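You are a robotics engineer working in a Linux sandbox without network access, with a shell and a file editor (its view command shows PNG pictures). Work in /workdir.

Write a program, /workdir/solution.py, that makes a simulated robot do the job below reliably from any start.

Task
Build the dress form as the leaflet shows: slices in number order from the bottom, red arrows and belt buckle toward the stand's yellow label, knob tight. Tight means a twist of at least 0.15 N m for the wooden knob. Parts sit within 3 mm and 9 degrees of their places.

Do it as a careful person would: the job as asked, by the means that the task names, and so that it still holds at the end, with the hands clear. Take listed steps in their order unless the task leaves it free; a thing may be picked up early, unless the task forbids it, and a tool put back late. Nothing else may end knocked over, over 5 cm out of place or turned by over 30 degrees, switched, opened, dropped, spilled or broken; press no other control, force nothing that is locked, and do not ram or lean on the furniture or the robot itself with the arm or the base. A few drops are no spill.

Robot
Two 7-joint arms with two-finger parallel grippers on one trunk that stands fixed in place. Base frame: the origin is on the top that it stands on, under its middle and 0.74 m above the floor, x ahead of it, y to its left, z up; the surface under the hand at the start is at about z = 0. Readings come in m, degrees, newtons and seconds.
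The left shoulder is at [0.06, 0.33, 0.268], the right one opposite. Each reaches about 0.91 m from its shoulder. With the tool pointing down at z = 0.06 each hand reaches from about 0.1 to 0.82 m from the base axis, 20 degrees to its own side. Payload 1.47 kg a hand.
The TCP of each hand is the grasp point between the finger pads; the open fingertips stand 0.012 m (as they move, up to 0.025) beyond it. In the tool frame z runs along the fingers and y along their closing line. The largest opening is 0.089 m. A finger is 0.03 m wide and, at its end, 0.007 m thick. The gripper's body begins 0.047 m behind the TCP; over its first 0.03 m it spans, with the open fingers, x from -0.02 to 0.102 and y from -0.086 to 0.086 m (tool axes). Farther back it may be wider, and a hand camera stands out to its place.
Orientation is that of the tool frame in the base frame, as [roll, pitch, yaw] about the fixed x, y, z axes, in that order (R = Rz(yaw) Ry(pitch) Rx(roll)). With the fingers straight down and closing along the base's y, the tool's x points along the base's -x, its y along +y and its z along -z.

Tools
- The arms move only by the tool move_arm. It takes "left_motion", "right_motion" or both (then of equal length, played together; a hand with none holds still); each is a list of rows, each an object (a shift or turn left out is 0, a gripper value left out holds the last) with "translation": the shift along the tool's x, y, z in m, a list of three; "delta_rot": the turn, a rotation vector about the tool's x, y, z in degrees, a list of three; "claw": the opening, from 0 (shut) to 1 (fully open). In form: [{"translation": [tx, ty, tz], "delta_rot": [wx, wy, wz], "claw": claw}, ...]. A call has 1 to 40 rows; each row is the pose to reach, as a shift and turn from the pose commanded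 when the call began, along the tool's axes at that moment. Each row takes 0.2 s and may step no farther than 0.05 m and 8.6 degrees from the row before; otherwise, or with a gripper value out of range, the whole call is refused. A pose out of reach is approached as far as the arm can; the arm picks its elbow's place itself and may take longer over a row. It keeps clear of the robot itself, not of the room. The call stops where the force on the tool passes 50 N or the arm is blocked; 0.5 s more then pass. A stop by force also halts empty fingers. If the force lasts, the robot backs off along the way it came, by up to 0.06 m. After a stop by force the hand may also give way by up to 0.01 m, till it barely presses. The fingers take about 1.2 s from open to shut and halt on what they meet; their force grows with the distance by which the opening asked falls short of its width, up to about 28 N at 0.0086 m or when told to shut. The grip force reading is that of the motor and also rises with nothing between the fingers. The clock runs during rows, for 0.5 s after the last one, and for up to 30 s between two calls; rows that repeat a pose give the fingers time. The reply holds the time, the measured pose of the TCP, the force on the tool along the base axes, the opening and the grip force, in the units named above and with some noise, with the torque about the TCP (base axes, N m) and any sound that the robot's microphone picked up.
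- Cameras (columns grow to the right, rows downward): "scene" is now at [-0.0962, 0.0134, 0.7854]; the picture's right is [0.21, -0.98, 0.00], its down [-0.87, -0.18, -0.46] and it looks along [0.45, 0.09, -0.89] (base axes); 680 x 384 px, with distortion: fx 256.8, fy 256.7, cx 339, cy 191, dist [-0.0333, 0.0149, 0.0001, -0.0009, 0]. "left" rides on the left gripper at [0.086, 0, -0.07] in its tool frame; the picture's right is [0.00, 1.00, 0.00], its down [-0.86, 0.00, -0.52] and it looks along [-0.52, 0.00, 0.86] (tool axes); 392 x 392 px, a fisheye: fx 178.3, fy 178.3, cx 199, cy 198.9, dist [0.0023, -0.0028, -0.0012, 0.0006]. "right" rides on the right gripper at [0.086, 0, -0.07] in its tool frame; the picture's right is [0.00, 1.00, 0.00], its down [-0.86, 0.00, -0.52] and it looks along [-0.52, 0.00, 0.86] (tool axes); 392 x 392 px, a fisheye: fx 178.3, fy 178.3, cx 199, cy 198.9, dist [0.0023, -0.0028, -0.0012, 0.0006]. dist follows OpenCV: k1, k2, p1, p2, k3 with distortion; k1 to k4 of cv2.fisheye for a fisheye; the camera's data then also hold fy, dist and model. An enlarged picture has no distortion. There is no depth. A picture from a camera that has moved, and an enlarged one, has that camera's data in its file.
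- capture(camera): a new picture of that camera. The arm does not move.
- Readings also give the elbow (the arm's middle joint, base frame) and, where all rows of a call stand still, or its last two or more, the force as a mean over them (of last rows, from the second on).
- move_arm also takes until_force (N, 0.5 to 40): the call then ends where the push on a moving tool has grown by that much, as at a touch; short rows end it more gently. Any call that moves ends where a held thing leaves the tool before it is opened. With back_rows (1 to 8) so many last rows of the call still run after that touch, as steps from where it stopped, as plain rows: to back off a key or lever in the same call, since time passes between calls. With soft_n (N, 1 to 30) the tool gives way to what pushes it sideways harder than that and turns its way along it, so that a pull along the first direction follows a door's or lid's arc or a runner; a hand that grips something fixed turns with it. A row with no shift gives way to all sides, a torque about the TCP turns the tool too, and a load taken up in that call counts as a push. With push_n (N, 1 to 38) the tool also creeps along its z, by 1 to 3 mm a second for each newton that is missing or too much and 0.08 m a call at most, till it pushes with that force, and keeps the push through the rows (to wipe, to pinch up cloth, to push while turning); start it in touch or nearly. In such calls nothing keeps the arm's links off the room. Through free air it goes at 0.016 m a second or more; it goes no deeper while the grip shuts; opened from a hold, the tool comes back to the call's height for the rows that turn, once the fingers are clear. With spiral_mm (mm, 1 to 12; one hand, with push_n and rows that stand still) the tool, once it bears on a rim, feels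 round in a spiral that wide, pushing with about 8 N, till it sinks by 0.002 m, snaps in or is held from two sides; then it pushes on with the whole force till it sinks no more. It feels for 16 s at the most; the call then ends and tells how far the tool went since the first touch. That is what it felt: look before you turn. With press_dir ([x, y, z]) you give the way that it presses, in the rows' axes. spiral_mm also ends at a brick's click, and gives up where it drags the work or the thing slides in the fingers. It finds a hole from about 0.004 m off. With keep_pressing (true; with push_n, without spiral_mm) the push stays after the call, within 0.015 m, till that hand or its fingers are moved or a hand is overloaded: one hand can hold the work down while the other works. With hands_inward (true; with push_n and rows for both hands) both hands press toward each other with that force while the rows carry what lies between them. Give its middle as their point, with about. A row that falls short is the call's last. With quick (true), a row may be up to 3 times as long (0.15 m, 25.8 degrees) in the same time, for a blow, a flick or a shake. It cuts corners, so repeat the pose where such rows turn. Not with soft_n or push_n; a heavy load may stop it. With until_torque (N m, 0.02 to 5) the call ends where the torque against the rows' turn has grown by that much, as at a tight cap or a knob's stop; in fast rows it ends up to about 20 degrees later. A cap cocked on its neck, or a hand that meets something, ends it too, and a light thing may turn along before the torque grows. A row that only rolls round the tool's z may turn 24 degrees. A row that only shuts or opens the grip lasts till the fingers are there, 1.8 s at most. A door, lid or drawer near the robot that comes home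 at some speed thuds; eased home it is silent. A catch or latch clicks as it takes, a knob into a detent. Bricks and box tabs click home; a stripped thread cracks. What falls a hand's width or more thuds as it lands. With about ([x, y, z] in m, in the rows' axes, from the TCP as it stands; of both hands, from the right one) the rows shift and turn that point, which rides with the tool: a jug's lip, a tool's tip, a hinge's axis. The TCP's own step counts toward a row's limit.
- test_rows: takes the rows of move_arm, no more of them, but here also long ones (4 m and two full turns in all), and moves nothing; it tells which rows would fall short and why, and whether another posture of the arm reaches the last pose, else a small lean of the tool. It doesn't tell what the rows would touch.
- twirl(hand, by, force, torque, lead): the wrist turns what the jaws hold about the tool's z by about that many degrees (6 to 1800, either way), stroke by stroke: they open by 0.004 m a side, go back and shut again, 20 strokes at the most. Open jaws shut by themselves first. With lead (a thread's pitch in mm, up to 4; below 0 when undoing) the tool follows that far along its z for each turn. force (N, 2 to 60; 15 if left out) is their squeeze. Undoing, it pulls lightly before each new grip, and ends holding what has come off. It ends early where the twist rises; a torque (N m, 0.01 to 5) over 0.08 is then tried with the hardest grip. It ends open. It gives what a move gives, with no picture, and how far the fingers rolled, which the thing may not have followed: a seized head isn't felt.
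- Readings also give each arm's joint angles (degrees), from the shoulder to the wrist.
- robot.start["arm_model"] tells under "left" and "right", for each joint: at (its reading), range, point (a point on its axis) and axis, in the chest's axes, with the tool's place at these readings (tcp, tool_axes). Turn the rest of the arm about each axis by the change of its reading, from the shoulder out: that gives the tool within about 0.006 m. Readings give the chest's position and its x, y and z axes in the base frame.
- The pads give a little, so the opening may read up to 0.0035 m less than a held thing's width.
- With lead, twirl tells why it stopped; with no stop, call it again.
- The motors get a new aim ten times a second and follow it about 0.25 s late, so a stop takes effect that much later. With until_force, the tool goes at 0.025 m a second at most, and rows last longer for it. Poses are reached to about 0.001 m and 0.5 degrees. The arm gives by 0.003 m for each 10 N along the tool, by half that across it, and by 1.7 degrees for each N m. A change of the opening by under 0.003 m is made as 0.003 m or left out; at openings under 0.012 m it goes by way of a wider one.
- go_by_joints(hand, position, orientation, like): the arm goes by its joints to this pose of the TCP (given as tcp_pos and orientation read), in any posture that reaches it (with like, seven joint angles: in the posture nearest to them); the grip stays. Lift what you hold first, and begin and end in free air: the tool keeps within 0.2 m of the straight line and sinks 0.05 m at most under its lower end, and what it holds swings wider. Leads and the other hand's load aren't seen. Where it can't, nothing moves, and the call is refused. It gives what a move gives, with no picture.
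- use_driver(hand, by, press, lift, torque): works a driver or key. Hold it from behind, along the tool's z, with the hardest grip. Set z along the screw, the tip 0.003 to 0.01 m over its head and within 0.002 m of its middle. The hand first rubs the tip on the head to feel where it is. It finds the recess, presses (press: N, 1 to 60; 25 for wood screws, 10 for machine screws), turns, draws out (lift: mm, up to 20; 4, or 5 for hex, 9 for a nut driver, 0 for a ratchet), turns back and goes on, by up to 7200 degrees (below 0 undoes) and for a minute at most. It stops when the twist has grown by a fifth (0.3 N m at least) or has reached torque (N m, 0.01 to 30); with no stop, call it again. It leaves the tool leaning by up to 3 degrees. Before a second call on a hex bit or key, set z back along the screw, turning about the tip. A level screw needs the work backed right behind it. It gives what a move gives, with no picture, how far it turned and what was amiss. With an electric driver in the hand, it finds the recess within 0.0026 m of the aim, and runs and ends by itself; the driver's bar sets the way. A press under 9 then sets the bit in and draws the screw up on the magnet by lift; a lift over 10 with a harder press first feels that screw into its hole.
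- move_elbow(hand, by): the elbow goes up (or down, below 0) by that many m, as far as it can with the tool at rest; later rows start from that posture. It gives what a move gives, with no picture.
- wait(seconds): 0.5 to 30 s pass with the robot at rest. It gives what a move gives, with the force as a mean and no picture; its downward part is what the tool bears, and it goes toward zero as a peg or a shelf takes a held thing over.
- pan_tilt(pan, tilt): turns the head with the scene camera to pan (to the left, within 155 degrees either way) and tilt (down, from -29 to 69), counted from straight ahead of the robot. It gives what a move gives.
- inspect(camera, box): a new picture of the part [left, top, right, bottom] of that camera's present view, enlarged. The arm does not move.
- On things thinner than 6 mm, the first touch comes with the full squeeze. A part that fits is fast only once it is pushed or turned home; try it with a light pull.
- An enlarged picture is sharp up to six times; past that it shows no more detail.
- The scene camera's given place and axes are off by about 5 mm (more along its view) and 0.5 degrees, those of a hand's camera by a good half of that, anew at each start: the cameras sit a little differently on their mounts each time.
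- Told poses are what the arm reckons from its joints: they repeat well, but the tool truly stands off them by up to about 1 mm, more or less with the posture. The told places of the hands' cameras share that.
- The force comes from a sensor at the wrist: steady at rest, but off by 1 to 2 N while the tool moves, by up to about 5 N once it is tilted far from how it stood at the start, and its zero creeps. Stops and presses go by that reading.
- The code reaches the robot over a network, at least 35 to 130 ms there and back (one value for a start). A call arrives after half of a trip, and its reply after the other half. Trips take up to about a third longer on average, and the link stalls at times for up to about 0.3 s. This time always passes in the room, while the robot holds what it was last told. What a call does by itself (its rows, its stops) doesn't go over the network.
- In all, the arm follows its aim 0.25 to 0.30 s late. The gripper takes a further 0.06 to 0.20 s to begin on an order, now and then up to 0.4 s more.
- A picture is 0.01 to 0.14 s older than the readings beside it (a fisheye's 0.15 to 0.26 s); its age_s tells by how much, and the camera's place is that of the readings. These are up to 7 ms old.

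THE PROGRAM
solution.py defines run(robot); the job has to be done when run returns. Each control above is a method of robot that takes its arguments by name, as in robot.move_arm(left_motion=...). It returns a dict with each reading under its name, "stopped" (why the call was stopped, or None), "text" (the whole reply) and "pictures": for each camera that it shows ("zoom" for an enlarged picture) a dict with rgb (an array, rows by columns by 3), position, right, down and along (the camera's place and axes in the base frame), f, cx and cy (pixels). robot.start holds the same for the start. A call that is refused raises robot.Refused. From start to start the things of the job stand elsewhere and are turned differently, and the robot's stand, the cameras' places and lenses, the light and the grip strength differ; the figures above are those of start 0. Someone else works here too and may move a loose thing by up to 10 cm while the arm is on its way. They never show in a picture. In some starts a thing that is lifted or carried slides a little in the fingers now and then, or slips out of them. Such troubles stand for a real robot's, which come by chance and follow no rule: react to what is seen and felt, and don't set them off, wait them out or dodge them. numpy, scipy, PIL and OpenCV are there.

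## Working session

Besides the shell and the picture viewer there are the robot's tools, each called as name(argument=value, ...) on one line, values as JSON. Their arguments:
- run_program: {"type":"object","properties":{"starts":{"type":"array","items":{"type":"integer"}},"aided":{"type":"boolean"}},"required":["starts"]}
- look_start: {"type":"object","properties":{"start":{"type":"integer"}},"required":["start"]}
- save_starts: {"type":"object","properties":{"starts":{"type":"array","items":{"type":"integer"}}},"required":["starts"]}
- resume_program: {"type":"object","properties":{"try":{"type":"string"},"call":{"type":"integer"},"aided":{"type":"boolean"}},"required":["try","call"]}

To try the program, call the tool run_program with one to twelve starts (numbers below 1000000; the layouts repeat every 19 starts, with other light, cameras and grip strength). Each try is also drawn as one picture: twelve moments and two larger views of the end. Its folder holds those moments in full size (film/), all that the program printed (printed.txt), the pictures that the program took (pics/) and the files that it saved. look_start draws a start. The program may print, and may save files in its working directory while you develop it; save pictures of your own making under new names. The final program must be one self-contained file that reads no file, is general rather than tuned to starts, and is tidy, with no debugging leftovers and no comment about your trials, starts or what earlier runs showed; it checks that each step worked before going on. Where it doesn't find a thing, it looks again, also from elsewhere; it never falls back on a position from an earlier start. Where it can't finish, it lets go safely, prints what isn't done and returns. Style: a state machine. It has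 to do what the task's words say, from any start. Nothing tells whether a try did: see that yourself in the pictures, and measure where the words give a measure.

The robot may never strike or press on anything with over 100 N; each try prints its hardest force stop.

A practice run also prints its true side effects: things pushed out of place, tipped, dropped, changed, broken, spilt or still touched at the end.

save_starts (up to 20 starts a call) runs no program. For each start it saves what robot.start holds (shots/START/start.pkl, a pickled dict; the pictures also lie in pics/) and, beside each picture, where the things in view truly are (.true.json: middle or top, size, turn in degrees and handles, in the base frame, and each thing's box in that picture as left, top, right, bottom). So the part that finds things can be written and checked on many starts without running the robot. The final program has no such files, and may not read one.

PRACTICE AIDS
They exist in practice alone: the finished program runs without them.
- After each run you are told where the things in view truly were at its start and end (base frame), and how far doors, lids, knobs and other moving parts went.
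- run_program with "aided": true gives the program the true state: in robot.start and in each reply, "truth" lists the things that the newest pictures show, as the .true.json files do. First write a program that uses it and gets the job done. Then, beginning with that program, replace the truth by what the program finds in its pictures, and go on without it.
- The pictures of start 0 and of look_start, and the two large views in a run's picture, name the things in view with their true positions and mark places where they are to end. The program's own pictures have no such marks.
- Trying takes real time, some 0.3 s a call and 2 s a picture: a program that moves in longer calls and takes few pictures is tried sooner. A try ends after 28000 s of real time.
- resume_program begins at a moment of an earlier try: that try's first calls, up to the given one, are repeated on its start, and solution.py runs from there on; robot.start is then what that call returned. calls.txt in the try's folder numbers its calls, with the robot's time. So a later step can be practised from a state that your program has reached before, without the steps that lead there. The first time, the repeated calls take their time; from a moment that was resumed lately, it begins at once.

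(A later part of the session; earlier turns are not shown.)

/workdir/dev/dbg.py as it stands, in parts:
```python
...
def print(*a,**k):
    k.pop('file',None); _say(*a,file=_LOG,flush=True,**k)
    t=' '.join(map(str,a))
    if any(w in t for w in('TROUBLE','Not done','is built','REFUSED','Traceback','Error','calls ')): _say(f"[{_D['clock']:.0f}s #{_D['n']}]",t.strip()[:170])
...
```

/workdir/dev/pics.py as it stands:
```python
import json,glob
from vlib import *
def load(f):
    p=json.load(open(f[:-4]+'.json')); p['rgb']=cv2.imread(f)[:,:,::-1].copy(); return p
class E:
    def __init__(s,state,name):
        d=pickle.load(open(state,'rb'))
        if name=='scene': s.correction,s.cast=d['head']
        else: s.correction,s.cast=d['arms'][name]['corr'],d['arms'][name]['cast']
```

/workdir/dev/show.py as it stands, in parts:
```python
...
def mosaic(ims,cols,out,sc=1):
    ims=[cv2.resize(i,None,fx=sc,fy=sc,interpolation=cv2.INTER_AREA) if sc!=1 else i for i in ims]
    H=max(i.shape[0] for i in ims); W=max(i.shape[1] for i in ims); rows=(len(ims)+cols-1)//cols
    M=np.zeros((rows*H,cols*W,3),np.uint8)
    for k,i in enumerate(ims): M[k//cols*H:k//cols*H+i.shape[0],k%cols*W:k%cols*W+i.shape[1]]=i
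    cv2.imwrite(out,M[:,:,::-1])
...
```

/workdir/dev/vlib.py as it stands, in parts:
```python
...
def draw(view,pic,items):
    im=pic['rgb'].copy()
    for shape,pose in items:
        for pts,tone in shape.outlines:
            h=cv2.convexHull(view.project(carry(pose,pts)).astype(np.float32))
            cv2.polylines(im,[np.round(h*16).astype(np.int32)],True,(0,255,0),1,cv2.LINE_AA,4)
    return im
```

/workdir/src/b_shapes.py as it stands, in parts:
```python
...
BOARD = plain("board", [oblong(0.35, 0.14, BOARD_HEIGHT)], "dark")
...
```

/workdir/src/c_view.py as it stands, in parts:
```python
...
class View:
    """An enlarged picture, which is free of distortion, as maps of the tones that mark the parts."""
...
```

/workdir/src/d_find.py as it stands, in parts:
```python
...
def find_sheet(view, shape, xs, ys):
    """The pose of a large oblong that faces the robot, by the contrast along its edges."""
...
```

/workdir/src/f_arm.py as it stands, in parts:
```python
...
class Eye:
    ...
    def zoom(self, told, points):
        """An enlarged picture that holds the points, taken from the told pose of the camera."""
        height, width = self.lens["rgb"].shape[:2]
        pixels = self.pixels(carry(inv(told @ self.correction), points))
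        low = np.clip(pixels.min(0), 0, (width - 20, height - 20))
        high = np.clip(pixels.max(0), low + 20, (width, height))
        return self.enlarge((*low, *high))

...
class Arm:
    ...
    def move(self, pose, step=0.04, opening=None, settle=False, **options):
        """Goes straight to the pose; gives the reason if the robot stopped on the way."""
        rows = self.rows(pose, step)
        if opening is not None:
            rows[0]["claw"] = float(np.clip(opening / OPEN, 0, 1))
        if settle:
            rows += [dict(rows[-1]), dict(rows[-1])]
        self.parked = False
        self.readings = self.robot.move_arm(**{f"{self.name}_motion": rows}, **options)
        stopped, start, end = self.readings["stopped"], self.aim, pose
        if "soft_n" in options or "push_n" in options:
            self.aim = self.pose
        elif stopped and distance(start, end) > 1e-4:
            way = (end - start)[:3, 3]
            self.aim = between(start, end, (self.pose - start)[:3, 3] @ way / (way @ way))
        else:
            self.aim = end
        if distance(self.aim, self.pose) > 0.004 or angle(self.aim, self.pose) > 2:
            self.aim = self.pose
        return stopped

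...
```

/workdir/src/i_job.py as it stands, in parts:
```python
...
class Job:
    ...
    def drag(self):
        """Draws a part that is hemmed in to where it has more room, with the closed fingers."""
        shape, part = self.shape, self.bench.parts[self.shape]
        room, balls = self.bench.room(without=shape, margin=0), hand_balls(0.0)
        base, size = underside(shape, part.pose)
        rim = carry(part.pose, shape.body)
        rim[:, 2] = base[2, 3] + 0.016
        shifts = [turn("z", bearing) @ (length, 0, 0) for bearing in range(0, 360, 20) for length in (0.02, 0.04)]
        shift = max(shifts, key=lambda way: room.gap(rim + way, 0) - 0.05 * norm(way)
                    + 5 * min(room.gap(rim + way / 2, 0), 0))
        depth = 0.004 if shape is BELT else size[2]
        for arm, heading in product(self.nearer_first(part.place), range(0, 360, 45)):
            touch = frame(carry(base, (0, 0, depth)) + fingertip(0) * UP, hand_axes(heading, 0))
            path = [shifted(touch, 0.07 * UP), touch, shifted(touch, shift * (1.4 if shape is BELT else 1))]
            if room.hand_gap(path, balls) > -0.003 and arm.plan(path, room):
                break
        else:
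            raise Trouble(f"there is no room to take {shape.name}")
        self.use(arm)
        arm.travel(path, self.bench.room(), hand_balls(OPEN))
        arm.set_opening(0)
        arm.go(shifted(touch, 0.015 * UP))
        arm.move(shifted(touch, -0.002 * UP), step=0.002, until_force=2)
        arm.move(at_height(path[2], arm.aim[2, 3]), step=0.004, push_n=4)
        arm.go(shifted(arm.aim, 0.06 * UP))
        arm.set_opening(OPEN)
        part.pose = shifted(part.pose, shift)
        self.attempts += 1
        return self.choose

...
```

```bash
cd /workdir; ls -l --time-style=full-iso runs/018_start1/*.pkl runs/018_start1/log.txt runs/018_start1/film.png runs/018_start13/log.txt runs/018_start13/first.pkl runs/018_start13/film.png| awk '{print $7,$9}' | sort | sed -n '1,4p;40,60p'; f=runs/018_start1/log.txt; sed -n '118,126p' $f | cut -c1-150;  grep -n "thread\|lower\|until_force': 4\|soft_n\|measure_load\|find_on\|buckle\|check_knob\|twirl\|rolled" $f | sed -n '42,200p' | sed 's/stopped in row.*/STOP/; s/move_arm//; s/until_force/uf/' | cut -c1-150 | grep -v "^[0-9]*:\[" 
```

```text
00:00:00.000000000 runs/018_start1/film.png
00:00:00.000000000 runs/018_start13/film.png
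22:27:54.478765746 runs/018_start13/first.pkl
22:27:55.098416292 runs/018_start1/first.pkl
22:57:29.893572936 runs/018_start1/state_445.pkl
22:58:09.610572488 runs/018_start1/state_457.pkl
22:58:59.842833923 runs/018_start1/state_464.pkl
22:59:00.419664250 runs/018_start1/state_465.pkl
22:59:51.204223783 runs/018_start1/state_479.pkl
23:00:36.293017095 runs/018_start1/state_486.pkl
23:00:36.867063071 runs/018_start1/state_487.pkl
23:01:41.575196274 runs/018_start1/state_503.pkl
23:02:36.823339181 runs/018_start1/state_510.pkl
23:02:37.340542070 runs/018_start1/state_511.pkl
23:03:39.199913643 runs/018_start1/state_533.pkl
23:04:11.728445255 runs/018_start1/state_541.pkl
23:04:18.424677045 runs/018_start1/state_545.pkl
23:05:11.797066234 runs/018_start1/state_564.pkl
23:05:38.779311716 runs/018_start1/state_570.pkl
23:05:39.319441374 runs/018_start1/state_571.pkl
23:19:02.244241286 runs/018_start1/log.txt
   #149 observe True q0.82 [208.  132.8   5.7] y-36.1 t0.0 ERR [-0.8  0.4 -0.3] y-0 t0
   final [208.  132.8   5.7] y-36.1 t0.0 q0.82 ERR [-0.8  0.4 -0.3] y-0 t0
[245s #149] pick slice 4 a0
   #152 move_arm left {'until_force': 6} F[0.2, 0.2, -0.7] T[0.01, 0.06, 0.02] w0.0676  
   width 0.0512 expected 0.0516
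[254s #155] carry_to_post slice 4 a0
   #159 measure_load slice 4 q0.86 [335.3 -29.1 288.9] y-91.0 t0.5 moved [ 0.3 -0.   0.6] [ 0.5  0.1 -0.1] ERR [-0.7  0.9 -0.1] y0 t0
[260s #159] thread slice 4 a0
   #161 move_arm left {'until_force': 4} F[0.8, -0.7, -0.9] T[0.13, 0.08, 0.06] w0.0512 load [335.6 -29.1 252.3] y-91.0 t0.4 stopped in row 13 (left h
158:   #210  right {'uf': 4} F[0.3, -1.0, -0.6] T[0.11, 0.01, -0.01] w0.05 load [337.1 -29.  249.3] y-91.0 t0.2 
160:   #211  right {'soft_n': 2} F[-0.2, -0.1, -0.9] T[0.0, -0.04, 0.04] w0.05 load [336.6 -29.1 116.3] y-91.0 t0.4 
164:   #216 find_on_post slice 4 q0.73 [336.9 -28.6 110.1] y-92.1 t0.0 moved [0.1 0.2 0.1] [ 0.   0.  -1.3] ERR [0.9 0.3 0.1] y-1 t0
190:   #249  right {'uf': 4} F[0.1, -0.7, -0.2] T[0.06, -0.01, 0.03] w0.0388 load [ 275.6 -210.5    6.7] y-60.7 t0.0 STOP
202:   #270 measure_load slice 5 q0.86 [337.2 -28.6 289.7] y-90.9 t0.5 moved [0.1 0.7 0.6] [ 0.2 -0.5 -0.1] ERR [0.2 0.5 0.7] y-1 t0
204:   #272  right {'uf': 4} F[-0.4, -1.1, 0.1] T[0.05, -0.04, -0.04] w0.0388 load [337.1 -28.6 253.4] y-90.8 t0.2 STOP
205:   #273  right {'soft_n': 2} F[-0.9, -1.5, -0.4] T[0.05, -0.07, -0.05] w0.0388 load [337.2 -28.8 251.1] y-90.8 t0.2 
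206:   #274  right {'uf': 4} F[-0.3, -1.0, -0.3] T[0.08, -0.05, -0.03] w0.0388 load [337.5 -29.3 250.2] y-90.9 t0.2 
208:   #275  right {'soft_n': 2} F[-0.4, -0.8, -0.2] T[0.06, -0.05, -0.04] w0.0388 load [337.3 -29.  134. ] y-90.9 t0.2 
212:   #280 find_on_post slice 5 q0.72 [337.7 -29.  128.9] y-90.8 t0.2 moved [0.4 0.9 0.9] [ 0.   0.2 -0. ] ERR [ 0.7 -0.   0.9] y-1 t0
225:   buckle [(np.float32(0.26), np.float32(0.12)), (np.float32(0.75), np.float32(0.1))]
231:   #302 measure_load belt q0.51 [335.1 -29.2 288.8] y-91.2 t0.3 moved [-0.2  0.7 -0.4] [ 0.  -0.  -0.2] ERR [ 1.2 -1.2 -0.2] y-0 t0
233:   #305  left {'uf': 4} F[-0.5, -0.1, 1.1] T[0.06, -0.04, 0.03] w0.0508 load [334.5 -29.5 145.8] y-90.6 t0.1 STOP
234:   #306  left {'soft_n': 2} F[-0.2, 0.1, 3.8] T[0.05, -0.12, 0.07] w0.0508 load [334.8 -29.7 145.7] y-90.6 t0.3 
235:   #308  left {'uf': 4} F[-0.3, -0.3, 1.5] T[0.08, -0.03, 0.03] w0.0508 load [335.7 -29.7 145.5] y-90.6 t0.1 STOP
236:   #309  left {'soft_n': 2} F[-0.6, -0.2, 4.1] T[0.0, -0.1, 0.06] w0.0508 load [335.8 -29.9 145.2] y-90.6 t0.4 
237:   #311  left {'uf': 4} F[-0.5, -0.7, 0.2] T[0.11, -0.05, 0.04] w0.0508 load [335.7 -30.  145.2] y-90.6 t0.2 STOP
238:   #312  left {'soft_n': 2} F[-0.6, -0.8, 0.4] T[0.13, -0.07, 0.07] w0.0508 load [336.4 -30.  142.7] y-90.6 t0.1 
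240:   #313  left {'soft_n': 2} F[-0.1, -0.4, 0.7] T[0.13, 0.0, 0.02] w0.0508 load [336.5 -29.8 135.4] y-90.6 t0.2 
244:   #318 find_on_post belt q0.50 [335.7 -29.4 127.3] y-90.3 t0.1 moved [ 0.7 -0.7 -0.7] [-0.  -0.1  0.5] ERR [ 0.8 -0.4 -0.7] y-0 t0
254:   #333 measure_load slice 6 q0.63 [337.7 -28.6 289.4] y-90.7 t0.3 moved [-0.1  0.6  0.4] [-0.2  0.2  0. ] ERR [0.8 0.4 0.4] y-1 t0
256:   #335  right {'uf': 4} F[-0.5, -1.0, -0.3] T[0.09, 0.02, -0.01] w0.0488 load [337.9 -29.  249.9] y-90.7 t0.0 
258:   #336  right {'soft_n': 2} F[-0.2, -0.6, -0.7] T[0.02, -0.02, 0.02] w0.0488 load [337.5 -28.8 152.2] y-90.6 t0.1 
262:   #341 find_on_post slice 6 q0.78 [337.4 -28.7 146.2] y-90.4 t0.0 moved [-0.2 -0.   0.2] [-0.  -0.   0.4] ERR [0.4 0.3 0.2] y-0 t0
272:   #355 measure_load slice 7 q0.73 [337.9 -29.5 288.7] y-90.5 t0.5 moved [-0.3  0.7  0.2] [ 0.3 -0.3  0.1] ERR [ 0.9 -0.4  1.7] y-0 t0
274:   #357  right {'uf': 4} F[-0.7, -0.8, -0.4] T[0.03, -0.07, -0.06] w0.0576 load [337.4 -29.  253.1] y-90.9 t0.1 STOP
275:   #358  right {'soft_n': 2} F[-0.5, -0.6, -0.4] T[0.06, -0.06, -0.04] w0.0576 load [337.9 -28.9 251.2] y-91.0 t0.0 
276:   #359  right {'uf': 4} F[-0.6, -0.8, -0.5] T[0.11, -0.08, -0.06] w0.0576 load [337.7 -29.  249.8] y-91.0 t0.0 
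278:   #360  right {'soft_n': 2} F[-0.4, -1.0, -0.4] T[0.1, -0.07, -0.05] w0.0576 load [337.5 -29.  170. ] y-90.9 t0.1 
282:   #365 find_on_post slice 7 q0.79 [337.6 -29.  164.5] y-91.5 t0.1 moved [0.3 0.2 0.5] [-0.1 -0.  -0.7] ERR [0.6 0.1 0.5] y-0 t0
292:   #379 measure_load slice 8 q0.71 [338.3 -29.3 289.5] y-90.8 t0.3 moved [-0.4 -0.1  0.7] [ 0.2 -0.4 -0. ] ERR [ 0.3 -0.2  1.5] y-1 t0
294:   #381  right {'uf': 4} F[-0.8, -1.2, 0.1] T[0.04, -0.07, -0.05] w0.0564 load [338.2 -29.3 254. ] y-90.7 t0.3 STOP
295:   #382  right {'soft_n': 2} F[-2.1, -1.7, 3.7] T[0.09, -0.05, -0.03] w0.0564 load [338.3 -29.2 254.1] y-90.7 t0.1 
296:   #384  right {'uf': 4} F[-1.4, -1.2, -0.1] T[0.14, -0.07, -0.06] w0.0564 load [338.4 -29.1 253.9] y-90.7 t0.1 STOP
297:   #385  right {'soft_n': 2} F[-2.8, -1.6, 3.2] T[0.08, -0.02, -0.06] w0.0564 load [338.3 -29.1 253.9] y-90.7 t0.1 
298:   #387  right {'uf': 4} F[-3.2, -1.5, -0.6] T[0.13, -0.02, -0.02] w0.0564 load [338.5 -30.  254.4] y-90.6 t0.0 STOP
299:   #388  right {'soft_n': 2} F[-4.9, -1.8, 2.8] T[0.13, 0.06, -0.01] w0.0564 load [338.9 -30.2 254.3] y-90.6 t0.1 
300:   #390  right {'uf': 4} F[-4.2, -1.2, 0.0] T[0.08, -0.04, -0.02] w0.0564 load [338.9 -29.6 254. ] y-90.6 t0.0 STOP
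301:   #391  right {'soft_n': 2} F[-4.8, -1.1, 3.4] T[0.07, 0.09, 0.0] w0.0564 load [339.3 -29.6 254.1] y-90.6 t0.1 
302:   #393  right {'uf': 4} F[-3.8, -1.1, -0.4] T[0.07, -0.04, -0.03] w0.0564 load [338.7 -30.5 254.4] y-90.6 t0.1 STOP
303:   #394  right {'soft_n': 2} F[-5.2, -1.6, 3.0] T[0.08, 0.04, -0.04] w0.0564 load [339.2 -30.4 254.6] y-90.6 t0.1 
304:   #396  right {'uf': 4} F[-3.8, -1.2, -0.6] T[0.1, 0.0, 0.0] w0.0564 load [339.3 -31.  254.3] y-90.6 t0.1 STOP
305:   #397  right {'soft_n': 2} F[-5.0, 0.0, 2.9] T[0.14, 0.07, -0.02] w0.0564 load [339.8 -31.4 254.6] y-90.5 t0.1 
306:   #399  right {'uf': 4} F[-3.2, -0.7, -0.6] T[0.1, 0.0, 0.01] w0.0564 load [339.2 -32.  254.9] y-90.4 t0.1 STOP
307:   #400  right {'soft_n': 2} F[-4.9, -1.3, 2.6] T[0.14, 0.05, 0.01] w0.0564 load [339.9 -31.8 254.7] y-90.7 t0.2 
310:   #403  right {'soft_n': 3} F[-0.6, -0.7, -0.7] T[0.11, -0.08, -0.06] w0.0564 load [341.9 -32.5 298. ] y-90.9 t0.1 
312:   #408  right {'uf': 4} F[-0.2, -1.0, 0.2] T[0.13, -0.05, -0.11] w0.0564 load [ 315.9 -270.8    7.5] y-30.7 t0.1 STOP
330:   #432 measure_load slice 8 q0.69 [338.1 -28.6 288.6] y-90.4 t0.7 moved [-0.4 -0.2  0.4] [ 0.4 -0.4  0.2] ERR [ 1.  -1.5  1.6] y-0 t0
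332:   #434  right {'uf': 4} F[-0.6, -1.7, 0.2] T[0.06, -0.06, -0.05] w0.056 load [338.8 -30.2 253.8] y-90.4 t0.1 STOP
333:   #435  right {'soft_n': 2} F[-0.9, -2.6, 3.1] T[0.07, -0.06, -0.05] w0.056 load [338.4 -29.7 254.2] y-90.4 t0.1 
334:   #437  right {'uf': 4} F[-0.8, -2.3, -0.7] T[0.08, -0.09, -0.07] w0.056 load [337.8 -30.4 253.2] y-90.4 t0.1 STOP
335:   #438  right {'soft_n': 2} F[0.2, -2.5, 0.1] T[0.11, -0.11, -0.05] w0.056 load [337.6 -30.6 251.5] y-90.4 t0.1 
336:   #439  right {'uf': 4} F[-0.5, -1.7, 0.2] T[0.07, -0.09, -0.07] w0.056 load [337.6 -30.4 249.3] y-90.3 t0.0 
338:   #440  right {'soft_n': 2} F[-0.6, -4.5, 1.1] T[0.0, -0.09, -0.07] w0.056 load [338.  -30.6 188.8] y-90.4 t0.1 
342:   #445 find_on_post slice 8 q0.75 [337.9 -28.5 182.1] y-90.7 t0.3 moved [-0.7 -0.2  0.1] [0.  0.3 0. ] ERR [0.9 0.5 0.1] y-1 t0
352:   #457 measure_load slice 9 q0.68 [337.3 -27.8 289.2] y-90.7 t0.4 moved [-0.4  0.   0.3] [-0.  -0.2  0. ] ERR [1.3 1.3 1.2] y-1 t0
354:   #459  right {'uf': 4} F[-0.8, -0.9, -0.1] T[0.06, -0.15, -0.07] w0.0496 load [337.7 -28.2 248.8] y-91.2 t0.2 
356:   #460  right {'soft_n': 2} F[-0.3, -1.2, -0.1] T[0.12, -0.12, -0.04] w0.0496 load [337.5 -28.1 206.8] y-91.2 t0.2 
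360:   #465 find_on_post slice 9 q0.63 [337.9 -28.6 199.7] y-90.8 t0.0 moved [-0.1 -0.1 -0.3] [ 0.  0. -0.] ERR [0.9 0.4 0.7] y0 t0
370:   #479 measure_load slice 10 q0.88 [338.7 -28.5 289.1] y-90.8 t0.5 moved [-0.3  0.5  0.1] [ 0.  -0.3 -0.1] ERR [0.7 1.6 1.1] y0 t0
372:   #481  right {'uf': 4} F[-0.9, -0.9, 0.1] T[0.16, -0.15, 0.0] w0.0404 load [338.2 -28.2 249.3] y-90.8 t0.2 
374:   #482  right {'soft_n': 2} F[-0.8, -0.5, -0.5] T[0.12, -0.12, -0.01] w0.0404 load [338.3 -28.5 224.8] y-90.9 t0.2 
378:   #487 find_on_post slice 10 q0.84 [338.5 -28.8 217.4] y-90.7 t0.0 moved [ 0.1  0.5 -0.6] [ 0.  -0.   0.1] ERR [1.5 1.2 0.4] y0 t0
390:   #503 measure_load neck q0.75 [336.6 -28.1 287.7] y89.1 t0.6 moved [ 0.2 -0.6 -0.4] [0.4 0.  0.1] ERR [-0.3 -0.1 -0.3] y0 t0
392:   #505  left {'uf': 4} F[-0.2, -1.3, -0.4] T[-0.05, -0.07, 0.01] w0.0248 load [336.2 -29.  248.8] y89.1 t0.1 
394:   #506  left {'soft_n': 2} F[0.8, -2.7, 1.0] T[-0.07, 0.07, 0.01] w0.0248 load [336.4 -29.2 243.9] y89.1 t0.0 
398:   #511 find_on_post neck q0.67 [337.  -28.7 235.8] y-90.6 t0.0 moved [ 0.   0.5 -0.2] [0.  0.  0.2] ERR [0.  0.2 0.8] y0 t0
416:   #533 measure_load choker q0.77 [336.5 -28.3 287.1] y-0.5 t0.3 moved [ 0.3  0.7 -0.3] [ 0.5  0.1 -0. ] ERR [0.5 0.7 0.6] y0 t1
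418:   #536  right {'uf': 4} F[-0.4, -0.6, 0.0] T[0.1, -0.07, 0.01] w0.0348 load [335.7 -28.7 251. ] y-0.5 t0.2 
420:   #537  right {'soft_n': 2} F[-0.8, -0.8, -0.2] T[0.11, -0.12, 0.0] w0.0348 load [335.9 -28.5 242.8] y-0.5 t0.2 
424:   #542 find_on_post choker q0.29 [337.1 -28.6 235.6] y-91.5 t0.1 moved [ 0.4 -0.8 -0.4] [ 0.1 -0.  -0.8] ERR [1.  0.4 0.1] y0 t0
425:   #543 find_on_post choker q0.09 [338.9 -28.7 255.5] y-91.4 t0.0 moved [ 0.4  1.1 -0.5] [-0.   0.  -0.6] ERR [ 2.9  0.3 20. ] y0 t0
426:   #545 find_on_post choker q0.52 [336.8 -28.  236.3] y-90.4 t0.1 moved [-0.3 -1.1  0.3] [-0.   0.1  0.4] ERR [0.8 1.  0.8] y0 t0
438:   #564 measure_load knob q0.89 [336.5 -28.3 287.1] y-0.8 t0.7 moved [-0.4 -0.  -1.8] [-0.1  0.6 -0. ] ERR [0.6 1.6 0.6] y0 t0
440:   #566  left {'uf': 4} F[0.4, 0.4, -0.1] T[-0.08, 0.01, 0.0] w0.0276 load [337.3 -28.6 263.8] y-0.8 t0.2 
445:   #571 find_on_post knob q0.85 [337.4 -28.2 263.6] y-90.1 t0.2 moved [-0.6  0.6  1.6] [0.1 0.2 0.7] ERR [0.4 0.8 2.1] y0 t0
447:   #574 twirl left {'by': 1440, 'torque': 0.22, 'lead': 1.0} F[0.6, 0.9, 0.2] T[-0.15, 0.11, 0.0] w0.0408  
448:       fingers rolled: 1040.0; strokes: 7
449:   #575 twirl left {'by': 1440, 'torque': 0.22, 'lead': 1.0} F[0.4, 0.3, 0.2] T[-0.07, 0.06, -0.01] w0.0408  
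450:       fingers rolled: 900.0; strokes: 6
451:   #576 twirl left {'by': 1440, 'torque': 0.22, 'lead': 1.0} F[0.4, 0.3, 0.1] T[-0.07, 0.08, 0.0] w0.0408  the twist at the wrist rose to the torq
452:       fingers rolled: 206.0; strokes: 4; stopped: the twist at the wrist rose to the torque asked for
454:   #581 check_knob knob q0.86 [337.4 -29.2 255.2] y-90.8 t0.0 moved [ 0.8  0.2 -2.8] [ 0. -0.  0.] ERR [ 0.4 -0.2 -0.3] y-0 t0
```

```bash
cd /workdir; sed -n '213,231p' runs/018_start1/log.txt | cut -c1-150; f=runs/018_start13/log.txt; grep -n "" $f | sed -n '/#14[0-9]/,/#17[0-9] /p;/#18[5-9]/,/#20[0-9] /p;/#27[0-9]/,/#30[4-9]/p' | sed 's/stopped in row.*/STOP/; s/move_arm//; s/until_force/uf/' | cut -c1-150 | grep -v "^[0-9]*:     " | head -90
```

```text
[459s #280] inspect belt a0
   #284 observe True q0.90 [440.9 200.3   5.5] y-98.2 t0.0 ERR [ 0.9  0.3 -0.5] y-0 t0
[468s #284] plan belt a0
   grip left lean 38 head 82
[468s #284] locate_post belt a0
   #288 locate_post slice 5 q0.71 [336.5 -28.7 128. ] y-90.3 t0.1 moved [-0.2 -1.  -0. ] [0.  0.1 0.5] ERR [-0.5  0.3 -0. ] y-0 t0
[474s #288] inspect belt a0
   #290 observe True q0.94 [440.3 200.3   5.5] y-98.0 t0.0 ERR [ 0.3  0.3 -0.5] y-0 t0
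[477s #290] plan belt a0
   grip left lean 38 head 82
[477s #290] hover belt a0
   #292 observe True q0.90 [440.8 199.7   5.5] y-98.3 t0.0 ERR [ 0.8 -0.3 -0.5] y-0 t0
   buckle [(np.float32(0.26), np.float32(0.12)), (np.float32(0.75), np.float32(0.1))]
   final [440.7 200.3   6. ] y-98.6 t0.0 q0.92 ERR [0.7 0.3 0. ] y-1 t0
[481s #292] pick belt a0
   #295 move_arm left {'until_force': 6} F[-0.2, -0.3, -0.1] T[0.03, -0.02, 0.02] w0.0668  
   width 0.0508 expected 0.0512
[490s #298] carry_to_post belt a0
   #302 measure_load belt q0.51 [335.1 -29.2 288.8] y-91.2 t0.3 moved [-0.2  0.7 -0.4] [ 0.  -0.  -0.2] ERR [ 1.2 -1.2 -0.2] y-0 t0
105:   #142 observe True q0.81 [ 225.3 -209.2    5.5] y179.9 t0.0 ERR [-0.7  0.8 -0.5] y-0 t0
106:[240s #142] plan slice 4 a1
107:   grip right lean 38 head 0
108:[240s #142] hover slice 4 a1
109:   #146 observe True q0.82 [ 225.3 -209.1    5.5] y179.5 t0.0 ERR [-0.7  0.9 -0.5] y-1 t0
110:   final [ 225.3 -209.1    5.5] y179.8 t0.0 q0.82 ERR [-0.7  0.9 -0.5] y-0 t0
111:[247s #146] pick slice 4 a1
112:   #149  right {'uf': 6} F[0.1, 0.7, -0.9] T[-0.02, 0.09, 0.04] w0.0676  
113:   width 0.0512 expected 0.0516
114:[256s #152] carry_to_post slice 4 a1
115:   #156 measure_load slice 4 q0.65 [285.6  71.3 288.6] y-92.0 t0.6 moved [-0.2 -0.2 -0.3] [ 0.3 -0.1  0. ] ERR [-0.5  0.3 -0.3] y0 t0
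116:[263s #156] thread slice 4 a1
117:   #158  right {'uf': 4} F[1.3, -1.2, 0.0] T[0.04, 0.14, -0.11] w0.0512 load [285.5  70.6 248.6] y-92.0 t0.2 
118:[268s #158] lower slice 4 a1
119:   #159  right {'soft_n': 2} F[1.4, -0.4, 0.3] T[0.1, 0.14, -0.11] w0.0512 load [285.3  70.5 117.1] y-92.0 t0.2 
120:   #160  right {'uf': 5} F[1.3, -0.5, 1.1] T[0.07, 0.13, -0.13] w0.0508 load [285.3  70.4 109.8] y-92.1 t0.2 STOP
121:[273s #160] release slice 4 a1
122:[276s #163] check slice 4 a1
123:   #164 find_on_post slice 4 q0.81 [285.4  70.6 109.4] y-91.3 t0.1 moved [ 0.6  0.1 -0.6] [ 0.  -0.   0.6] ERR [-0.6  0.5 -0.6] y1 t0
124:[276s #164] plan slice 5 a0
125:   grip right lean 38 head 97
126:[276s #164] hover slice 5 a0
127:   TROUBLE the right hand cannot rise
128:[278s #165] recover slice 5 a1
129:[281s #169] inspect slice 5 a1
130:   TROUBLE the right hand cannot rise
131:[282s #170] recover slice 5 a2
132:[285s #174] inspect slice 5 a2
133:   TROUBLE the right hand cannot rise
134:[286s #175] recover slice 5 a3
135:[289s #179] inspect slice 5 a3
136:   TROUBLE the right hand cannot rise
137:[290s #180] recover slice 5 a4
138:[293s #184] inspect slice 5 a4
139:   TROUBLE the right hand cannot rise
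140:[294s #185] recover slice 5 a5
140:[294s #185] recover slice 5 a5
141:[297s #189] inspect slice 5 a5
141:[297s #189] inspect slice 5 a5
142:   TROUBLE the right hand cannot rise
142:   TROUBLE the right hand cannot rise
143:[298s #190] recover slice 5 a6
143:[298s #190] recover slice 5 a6
144:[301s #194] inspect slice 5 a6
144:[301s #194] inspect slice 5 a6
145:   #197 observe True q0.91 [178.6 -80.8   5.9] y98.8 t0.0 ERR [-0.4  1.2 -0.1] y-0 t0
145:   #197 observe True q0.91 [178.6 -80.8   5.9] y98.8 t0.0 ERR [-0.4  1.2 -0.1] y-0 t0
146:[305s #197] plan slice 5 a6
146:[305s #197] plan slice 5 a6
147:   grip left lean 38 head -81
147:   grip left lean 38 head -81
148:[311s #199] hover slice 5 a6
148:[311s #199] hover slice 5 a6
149:   #202 observe True q0.89 [179.5 -82.9   7.6] y98.3 t0.0 ERR [ 0.5 -0.9  1.6] y-1 t0
149:   #202 observe True q0.89 [179.5 -82.9   7.6] y98.3 t0.0 ERR [ 0.5 -0.9  1.6] y-1 t0
150:   final [178.6 -80.9   5.7] y98.7 t0.0 q0.92 ERR [-0.4  1.1 -0.3] y-0 t0
151:[319s #202] pick slice 5 a6
152:   #205  left {'uf': 6} F[-0.3, -0.2, -0.2] T[0.03, -0.02, -0.03] w0.0548  
153:   width 0.0389 expected 0.039
154:[328s #208] carry_to_post slice 5 a6
155:   #212 measure_load slice 5 q0.98 [285.4  69.1 290.4] y-90.1 t0.6 moved [ 0.2 -0.3  1.3] [-0.5 -0.4 -0. ] ERR [-0.5  0.1  0.4] y-0 t0
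156:[334s #212] thread slice 5 a6
157:   #214  left {'uf': 4} F[0.8, -0.2, 0.0] T[0.04, 0.11, -0.06] w0.0389 load [285.9  69.7 253.2] y-90.2 t0.2 STOP
158:   #215  left {'soft_n': 2} F[0.7, 2.3, 0.4] T[0.13, 0.12, -0.06] w0.0389 load [285.3  69.8 251.3] y-90.1 t0.3 
159:   #216  left {'uf': 4} F[1.6, -0.1, 0.4] T[0.07, 0.08, -0.04] w0.0389 load [285.4  70.  249.2] y-90.2 t0.1 
160:[341s #216] lower slice 5 a6
161:   #217  left {'soft_n': 2} F[3.4, 0.1, 1.0] T[0.03, 0.09, -0.03] w0.0389 load [285.5  69.8 135.4] y-90.0 t0.1 
162:   #218  left {'uf': 5} F[1.2, -0.5, 0.8] T[0.03, 0.13, -0.07] w0.0389 load [285.7  69.8 128.8] y-90.2 t0.1 STOP
163:[345s #218] release slice 5 a6
164:[349s #221] check slice 5 a6
165:   #222 find_on_post slice 5 q0.83 [285.2  69.7 129.3] y-90.5 t0.2 moved [-0.4 -0.4  1.3] [ 0.  -0.2 -0.3] ERR [-0.8 -0.3  1.3] y-0 t0
166:[349s #222] inspect belt a0
167:   #224 observe True q0.93 [443.4 336.9   5.6] y5.3 t8.0 ERR [-0.8 -0.   0.6] y1 t8
168:[352s #224] plan belt a0
169:   grip left lean 30 head -175
170:[352s #224] hover belt a0
171:   #228 observe True q0.85 [444.7 337.5   4.9] y4.2 t8.0 ERR [ 0.5  0.5 -0.1] y0 t8
172:   buckle [(np.float32(0.29), np.float32(0.12)), (np.float32(0.67), np.float32(0.02))]
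173:   final [443.4 337.3   6.1] y4.4 t8.6 q0.87 ERR [-0.7  0.3  1. ] y0 t8
174:[362s #228] pick belt a0
175:   #231  left {'uf': 6} F[0.4, -0.2, 0.0] T[0.01, 0.07, 0.03] w0.0668  
176:   width 0.0508 expected 0.0512
177:[371s #234] carry_to_post belt a0
178:   #238 measure_load belt q0.61 [286.3  69.  288. ] y-90.4 t0.4 moved [ 0.   1.  -0.7] [-0.3 -0.2 -0. ] ERR [1.3 0.1 1. ] y-0 t0
179:[380s #238] thread belt a0
180:   #241  left {'uf': 4} F[0.9, -0.4, 0.1] T[0.05, 0.11, -0.07] w0.0508 load [285.5  69.7 140.9] y-90.0 t0.2 
181:[386s #241] lower belt a0
182:   #242  left {'soft_n': 2} F[0.9, -0.3, 0.1] T[0.04, 0.11, -0.07] w0.0508 load [285.4  70.  135.3] y-90.0 t0.2 
183:   #243  left {'uf': 5} F[1.0, 0.0, 1.2] T[0.02, 0.14, -0.07] w0.0508 load [285.8  69.3 129. ] y-90.1 t0.1 STOP
184:[389s #243] release belt a0
```

View /workdir/runs/018_start13/film.png

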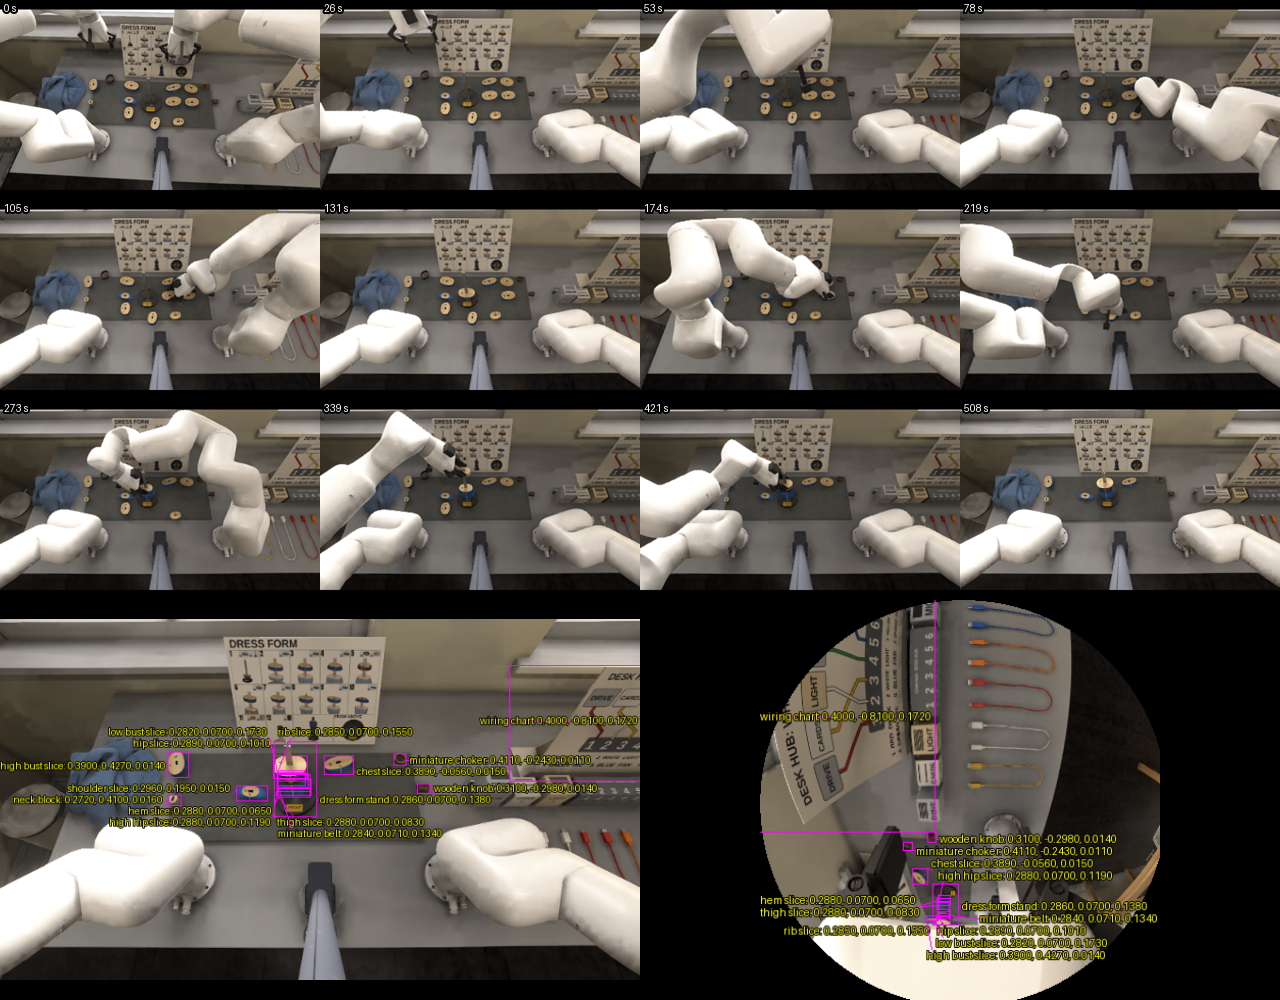

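```bash
cd /workdir; f=runs/018_start13/log.txt; n=$(grep -n "plan slice 7" $f | head -1 | cut -d: -f1); tail -n +$n $f | sed 's/stopped in row.*/STOP/; s/move_arm//; s/until_force/uf/' | cut -c1-150 | head -42; sed -n '72,104p' $f | sed 's/stopped in row.*/STOP/; s/move_arm//; s/until_force/uf/' | cut -c1-150 | grep -v "soft_n\|'uf'"; tail -5 $f;  sed -n 296,312p runs/018_start13/calls.txt | tr '\n' ';'
```

```text
[427s #269] plan slice 7 a0
   grip right lean 38 head -104
[430s #271] locate_post slice 7 a0
   #275 locate_post slice 6 q0.72 [286.   70.3 145.4] y-89.9 t0.2 moved [-0.8  0.3 -0.6] [0.  0.2 0.2] ERR [ 0.   0.2 -0.6] y0 t0
[440s #275] plan slice 7 a0
   grip right lean 38 head -104
[440s #275] hover slice 7 a0
   #277 observe True q0.96 [ 390.7 -159.1    5.7] y-103.7 t0.0 ERR [-0.1  0.9 -0.3] y0 t0
   final [ 390.7 -159.1    5.7] y-103.7 t0.0 q0.96 ERR [-0.1  0.9 -0.3] y0 t0
[444s #277] pick slice 7 a0
   #280  right {'uf': 6} F[-0.3, -0.4, -0.9] T[0.1, -0.06, -0.02] w0.074  
   TROUBLE the hand met something on its way to slice 7
[448s #280] recover slice 7 a1
[453s #284] inspect slice 7 a1
   #286 observe True q0.96 [ 390.5 -159.4    5.5] y-104.1 t0.0 ERR [-0.4  0.6 -0.5] y-0 t0
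[455s #286] plan slice 7 a1
   grip right lean 35 head 76
[455s #286] hover slice 7 a1
   #288 observe True q0.96 [ 390.6 -159.4    5.8] y-104.0 t0.0 ERR [-0.3  0.6 -0.2] y0 t0
   final [ 390.5 -159.6    5.6] y-103.9 t0.0 q0.97 ERR [-0.4  0.4 -0.4] y0 t0
[461s #288] pick slice 7 a1
   #291  right {'uf': 6} F[1.3, -0.6, 0.0] T[0.09, 0.14, -0.12] w0.074  
   width 0.0576 expected 0.0576
[470s #294] carry_to_post slice 7 a1
   #298 measure_load slice 7 q0.80 [282.7  69.9 291.8] y-90.1 t0.3 moved [ 0.5 -1.2  0.1] [ 0.3 -0.   0.1] ERR [-1.3  1.8 -0.2] y1 t0
[476s #298] thread slice 7 a1
   TROUBLE the right hand fell short
[477s #299] recover slice 7 a2
   #301  right {'soft_n': 3} F[1.3, -0.7, -0.3] T[0.09, 0.13, -0.1] w0.0576 load [283.9  70.6 316.6] y-90.0 t0.2 
[479s #301] set_down slice 7 a2
   REFUSED go_by_joints it found no way there; nothing moved
   TROUBLE the right arm found no way
[480s #303] recover slice 7 a3
   #305  right {'soft_n': 3} F[1.4, -0.3, -0.6] T[0.04, 0.14, -0.09] w0.0576 load [283.9  70.3 370. ] y-90.1 t0.3 
[482s #305] set_down slice 7 a3
   REFUSED go_by_joints it found no way there; nothing moved
   TROUBLE the right arm found no way
[482s #306] recover slice 7 a4
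   #308  right {'soft_n': 3} F[1.5, -0.7, -0.2] T[0.12, 0.16, -0.12] w0.0576 load [283.9  70.3 370.8] y-90.1 t0.3 
[484s #308] set_down slice 7 a4
   REFUSED go_by_joints it found no way there; nothing moved
   TROUBLE the right arm found no way
[163s #95] release slice 2 a0
[166s #98] check slice 2 a0
   #99 find_on_post slice 2 q0.83 [285.4  69.5  75.4] y-90.4 t0.3 moved [ 0.7 -0.7  1.4] [ 0.  -0.3 -0.2] ERR [-0.1 -0.4  1.4] y-0 t0
[166s #99] plan slice 3 a0
   grip left lean 35 head 95
[166s #99] hover slice 3 a0
   #103 observe True q0.75 [ 295.6 -160.3    6.9] y-85.0 t0.0 ERR [-0.4 -0.   0.9] y0 t0
   final [ 295.6 -160.3    6.9] y-85.0 t0.0 q0.75 ERR [-0.4 -0.   0.9] y0 t0
[173s #103] pick slice 3 a0
   width 0.0556 expected 0.0566
[182s #109] carry_to_post slice 3 a0
   #113 measure_load slice 3 q0.79 [285.4  69.5 289. ] y-90.2 t0.5 moved [-0.  -0.1  0.2] [ 0.1 -0.4  0. ] ERR [-0.6 -0.5  1. ] y-0 t0
[188s #113] thread slice 3 a0
[192s #115] lower slice 3 a0
[197s #117] release slice 3 a0
[201s #120] check slice 3 a0
   #121 find_on_post slice 3 q0.84 [285.6  69.   93.1] y-90.0 t0.3 moved [ 0.7 -0.   1.1] [-0.  -0.3  0.2] ERR [-0.4 -0.9  1.1] y0 t0
[201s #121] plan slice 4 a0
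   grip left lean 0 head 169
[201s #121] hover slice 4 a0
   #125 observe True q0.73 [166.2  39.6   6.8] y169.1 t0.0 ERR [-0.1 -0.4  0.8] y0 t0
   final [166.2  39.6   7. ] y169.1 t0.0 q0.73 ERR [-0.2 -0.4  1. ] y0 t0
[210s #125] pick slice 4 a0
   width 0.0512 expected 0.0516
[219s #131] carry_to_post slice 4 a0
[219s #131] set_down slice 4 a0
[229s #137] inspect slice 4 a1
   TROUBLE the right arm found no way
[497s #330] finish slice 7 a12
   #331 move_arm right {'until_force': 4} F[2.0, -0.7, 0.4] T[0.1, 0.16, -0.13] w0.0576 load [283.7  70.1 268. ] y-90.1 t0.2 stopped in row 11 (right hand): the force on the tool change
Not done: slice 7, slice 8, slice 9, slice 10, neck, choker, knob, tightening the knob; the right arm found no way.
calls 334 clock 507.8
296 474.3 s move_arm;297 475.8 s move_arm;298 475.8 s inspect;299 477.1 s move_arm;300 477.9 s move_arm;301 479.1 s move_arm;302 480.1 s move_arm;303 480.9 s move_arm;304 481.9 s move_arm;305 483.0 s move_arm;306 483.8 s move_arm;307 485.1 s move_arm;308 485.9 s move_arm;309 487.0 s move_arm;310 487.8 s move_arm;311 488.9 s move_arm;312 489.7 s move_arm;
```

```bash
cd /workdir/dev; ls ../runs/018_start1/pics | grep zoom.png | head -2;  ls ../runs/018_start13/pics | grep zoom.png | head -1; head -3 ../runs/018_start13/log.txt; cat > b1.py <<'E'
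from pics import *
ims=[]
for R,c in (('018_start1',(0.346,-0.03)),('018_start13',(0.296,0.07))):
    R='/workdir/runs/'+R+'/'; f=sorted(glob.glob(R+'pics/*zoom.png'))[0]; eye=E(sorted(glob.glob(R+'state_*.pkl'))[0],'scene')
    pic=load(f); v=View(pic,eye)
    P=find_sheet(v,BOARD,np.arange(0.2,0.5,0.005),np.arange(-0.25,0.25,0.005)); print(P[:3,3])
    ims.append(draw(v,pic,[(BOARD,P)]))
mosaic(ims,2,'/workdir/view/a.png')
E
python b1.py
```

```text
008_zoom.png
009_zoom.png
008_zoom.png
[0s #0] survey slice 1 a0
   #6 find_sheet board q0.64 [296.2  68.7   0. ] y-89.7 t0.0 moved [1.3 1.2 0. ] [ 0.  -0.   0.3] 
   #6 find_sheet leaflet q0.75 [471.2  37.3  -0. ] y-90.1 t0.0 moved [-7.3 -5.1 -0. ] [ 0.   0.  -0.1] 
[ 3.66374241e-01 -3.02486008e-02  1.70833044e-08]
[2.96236092e-01 6.87292180e-02 5.74594272e-09]
```

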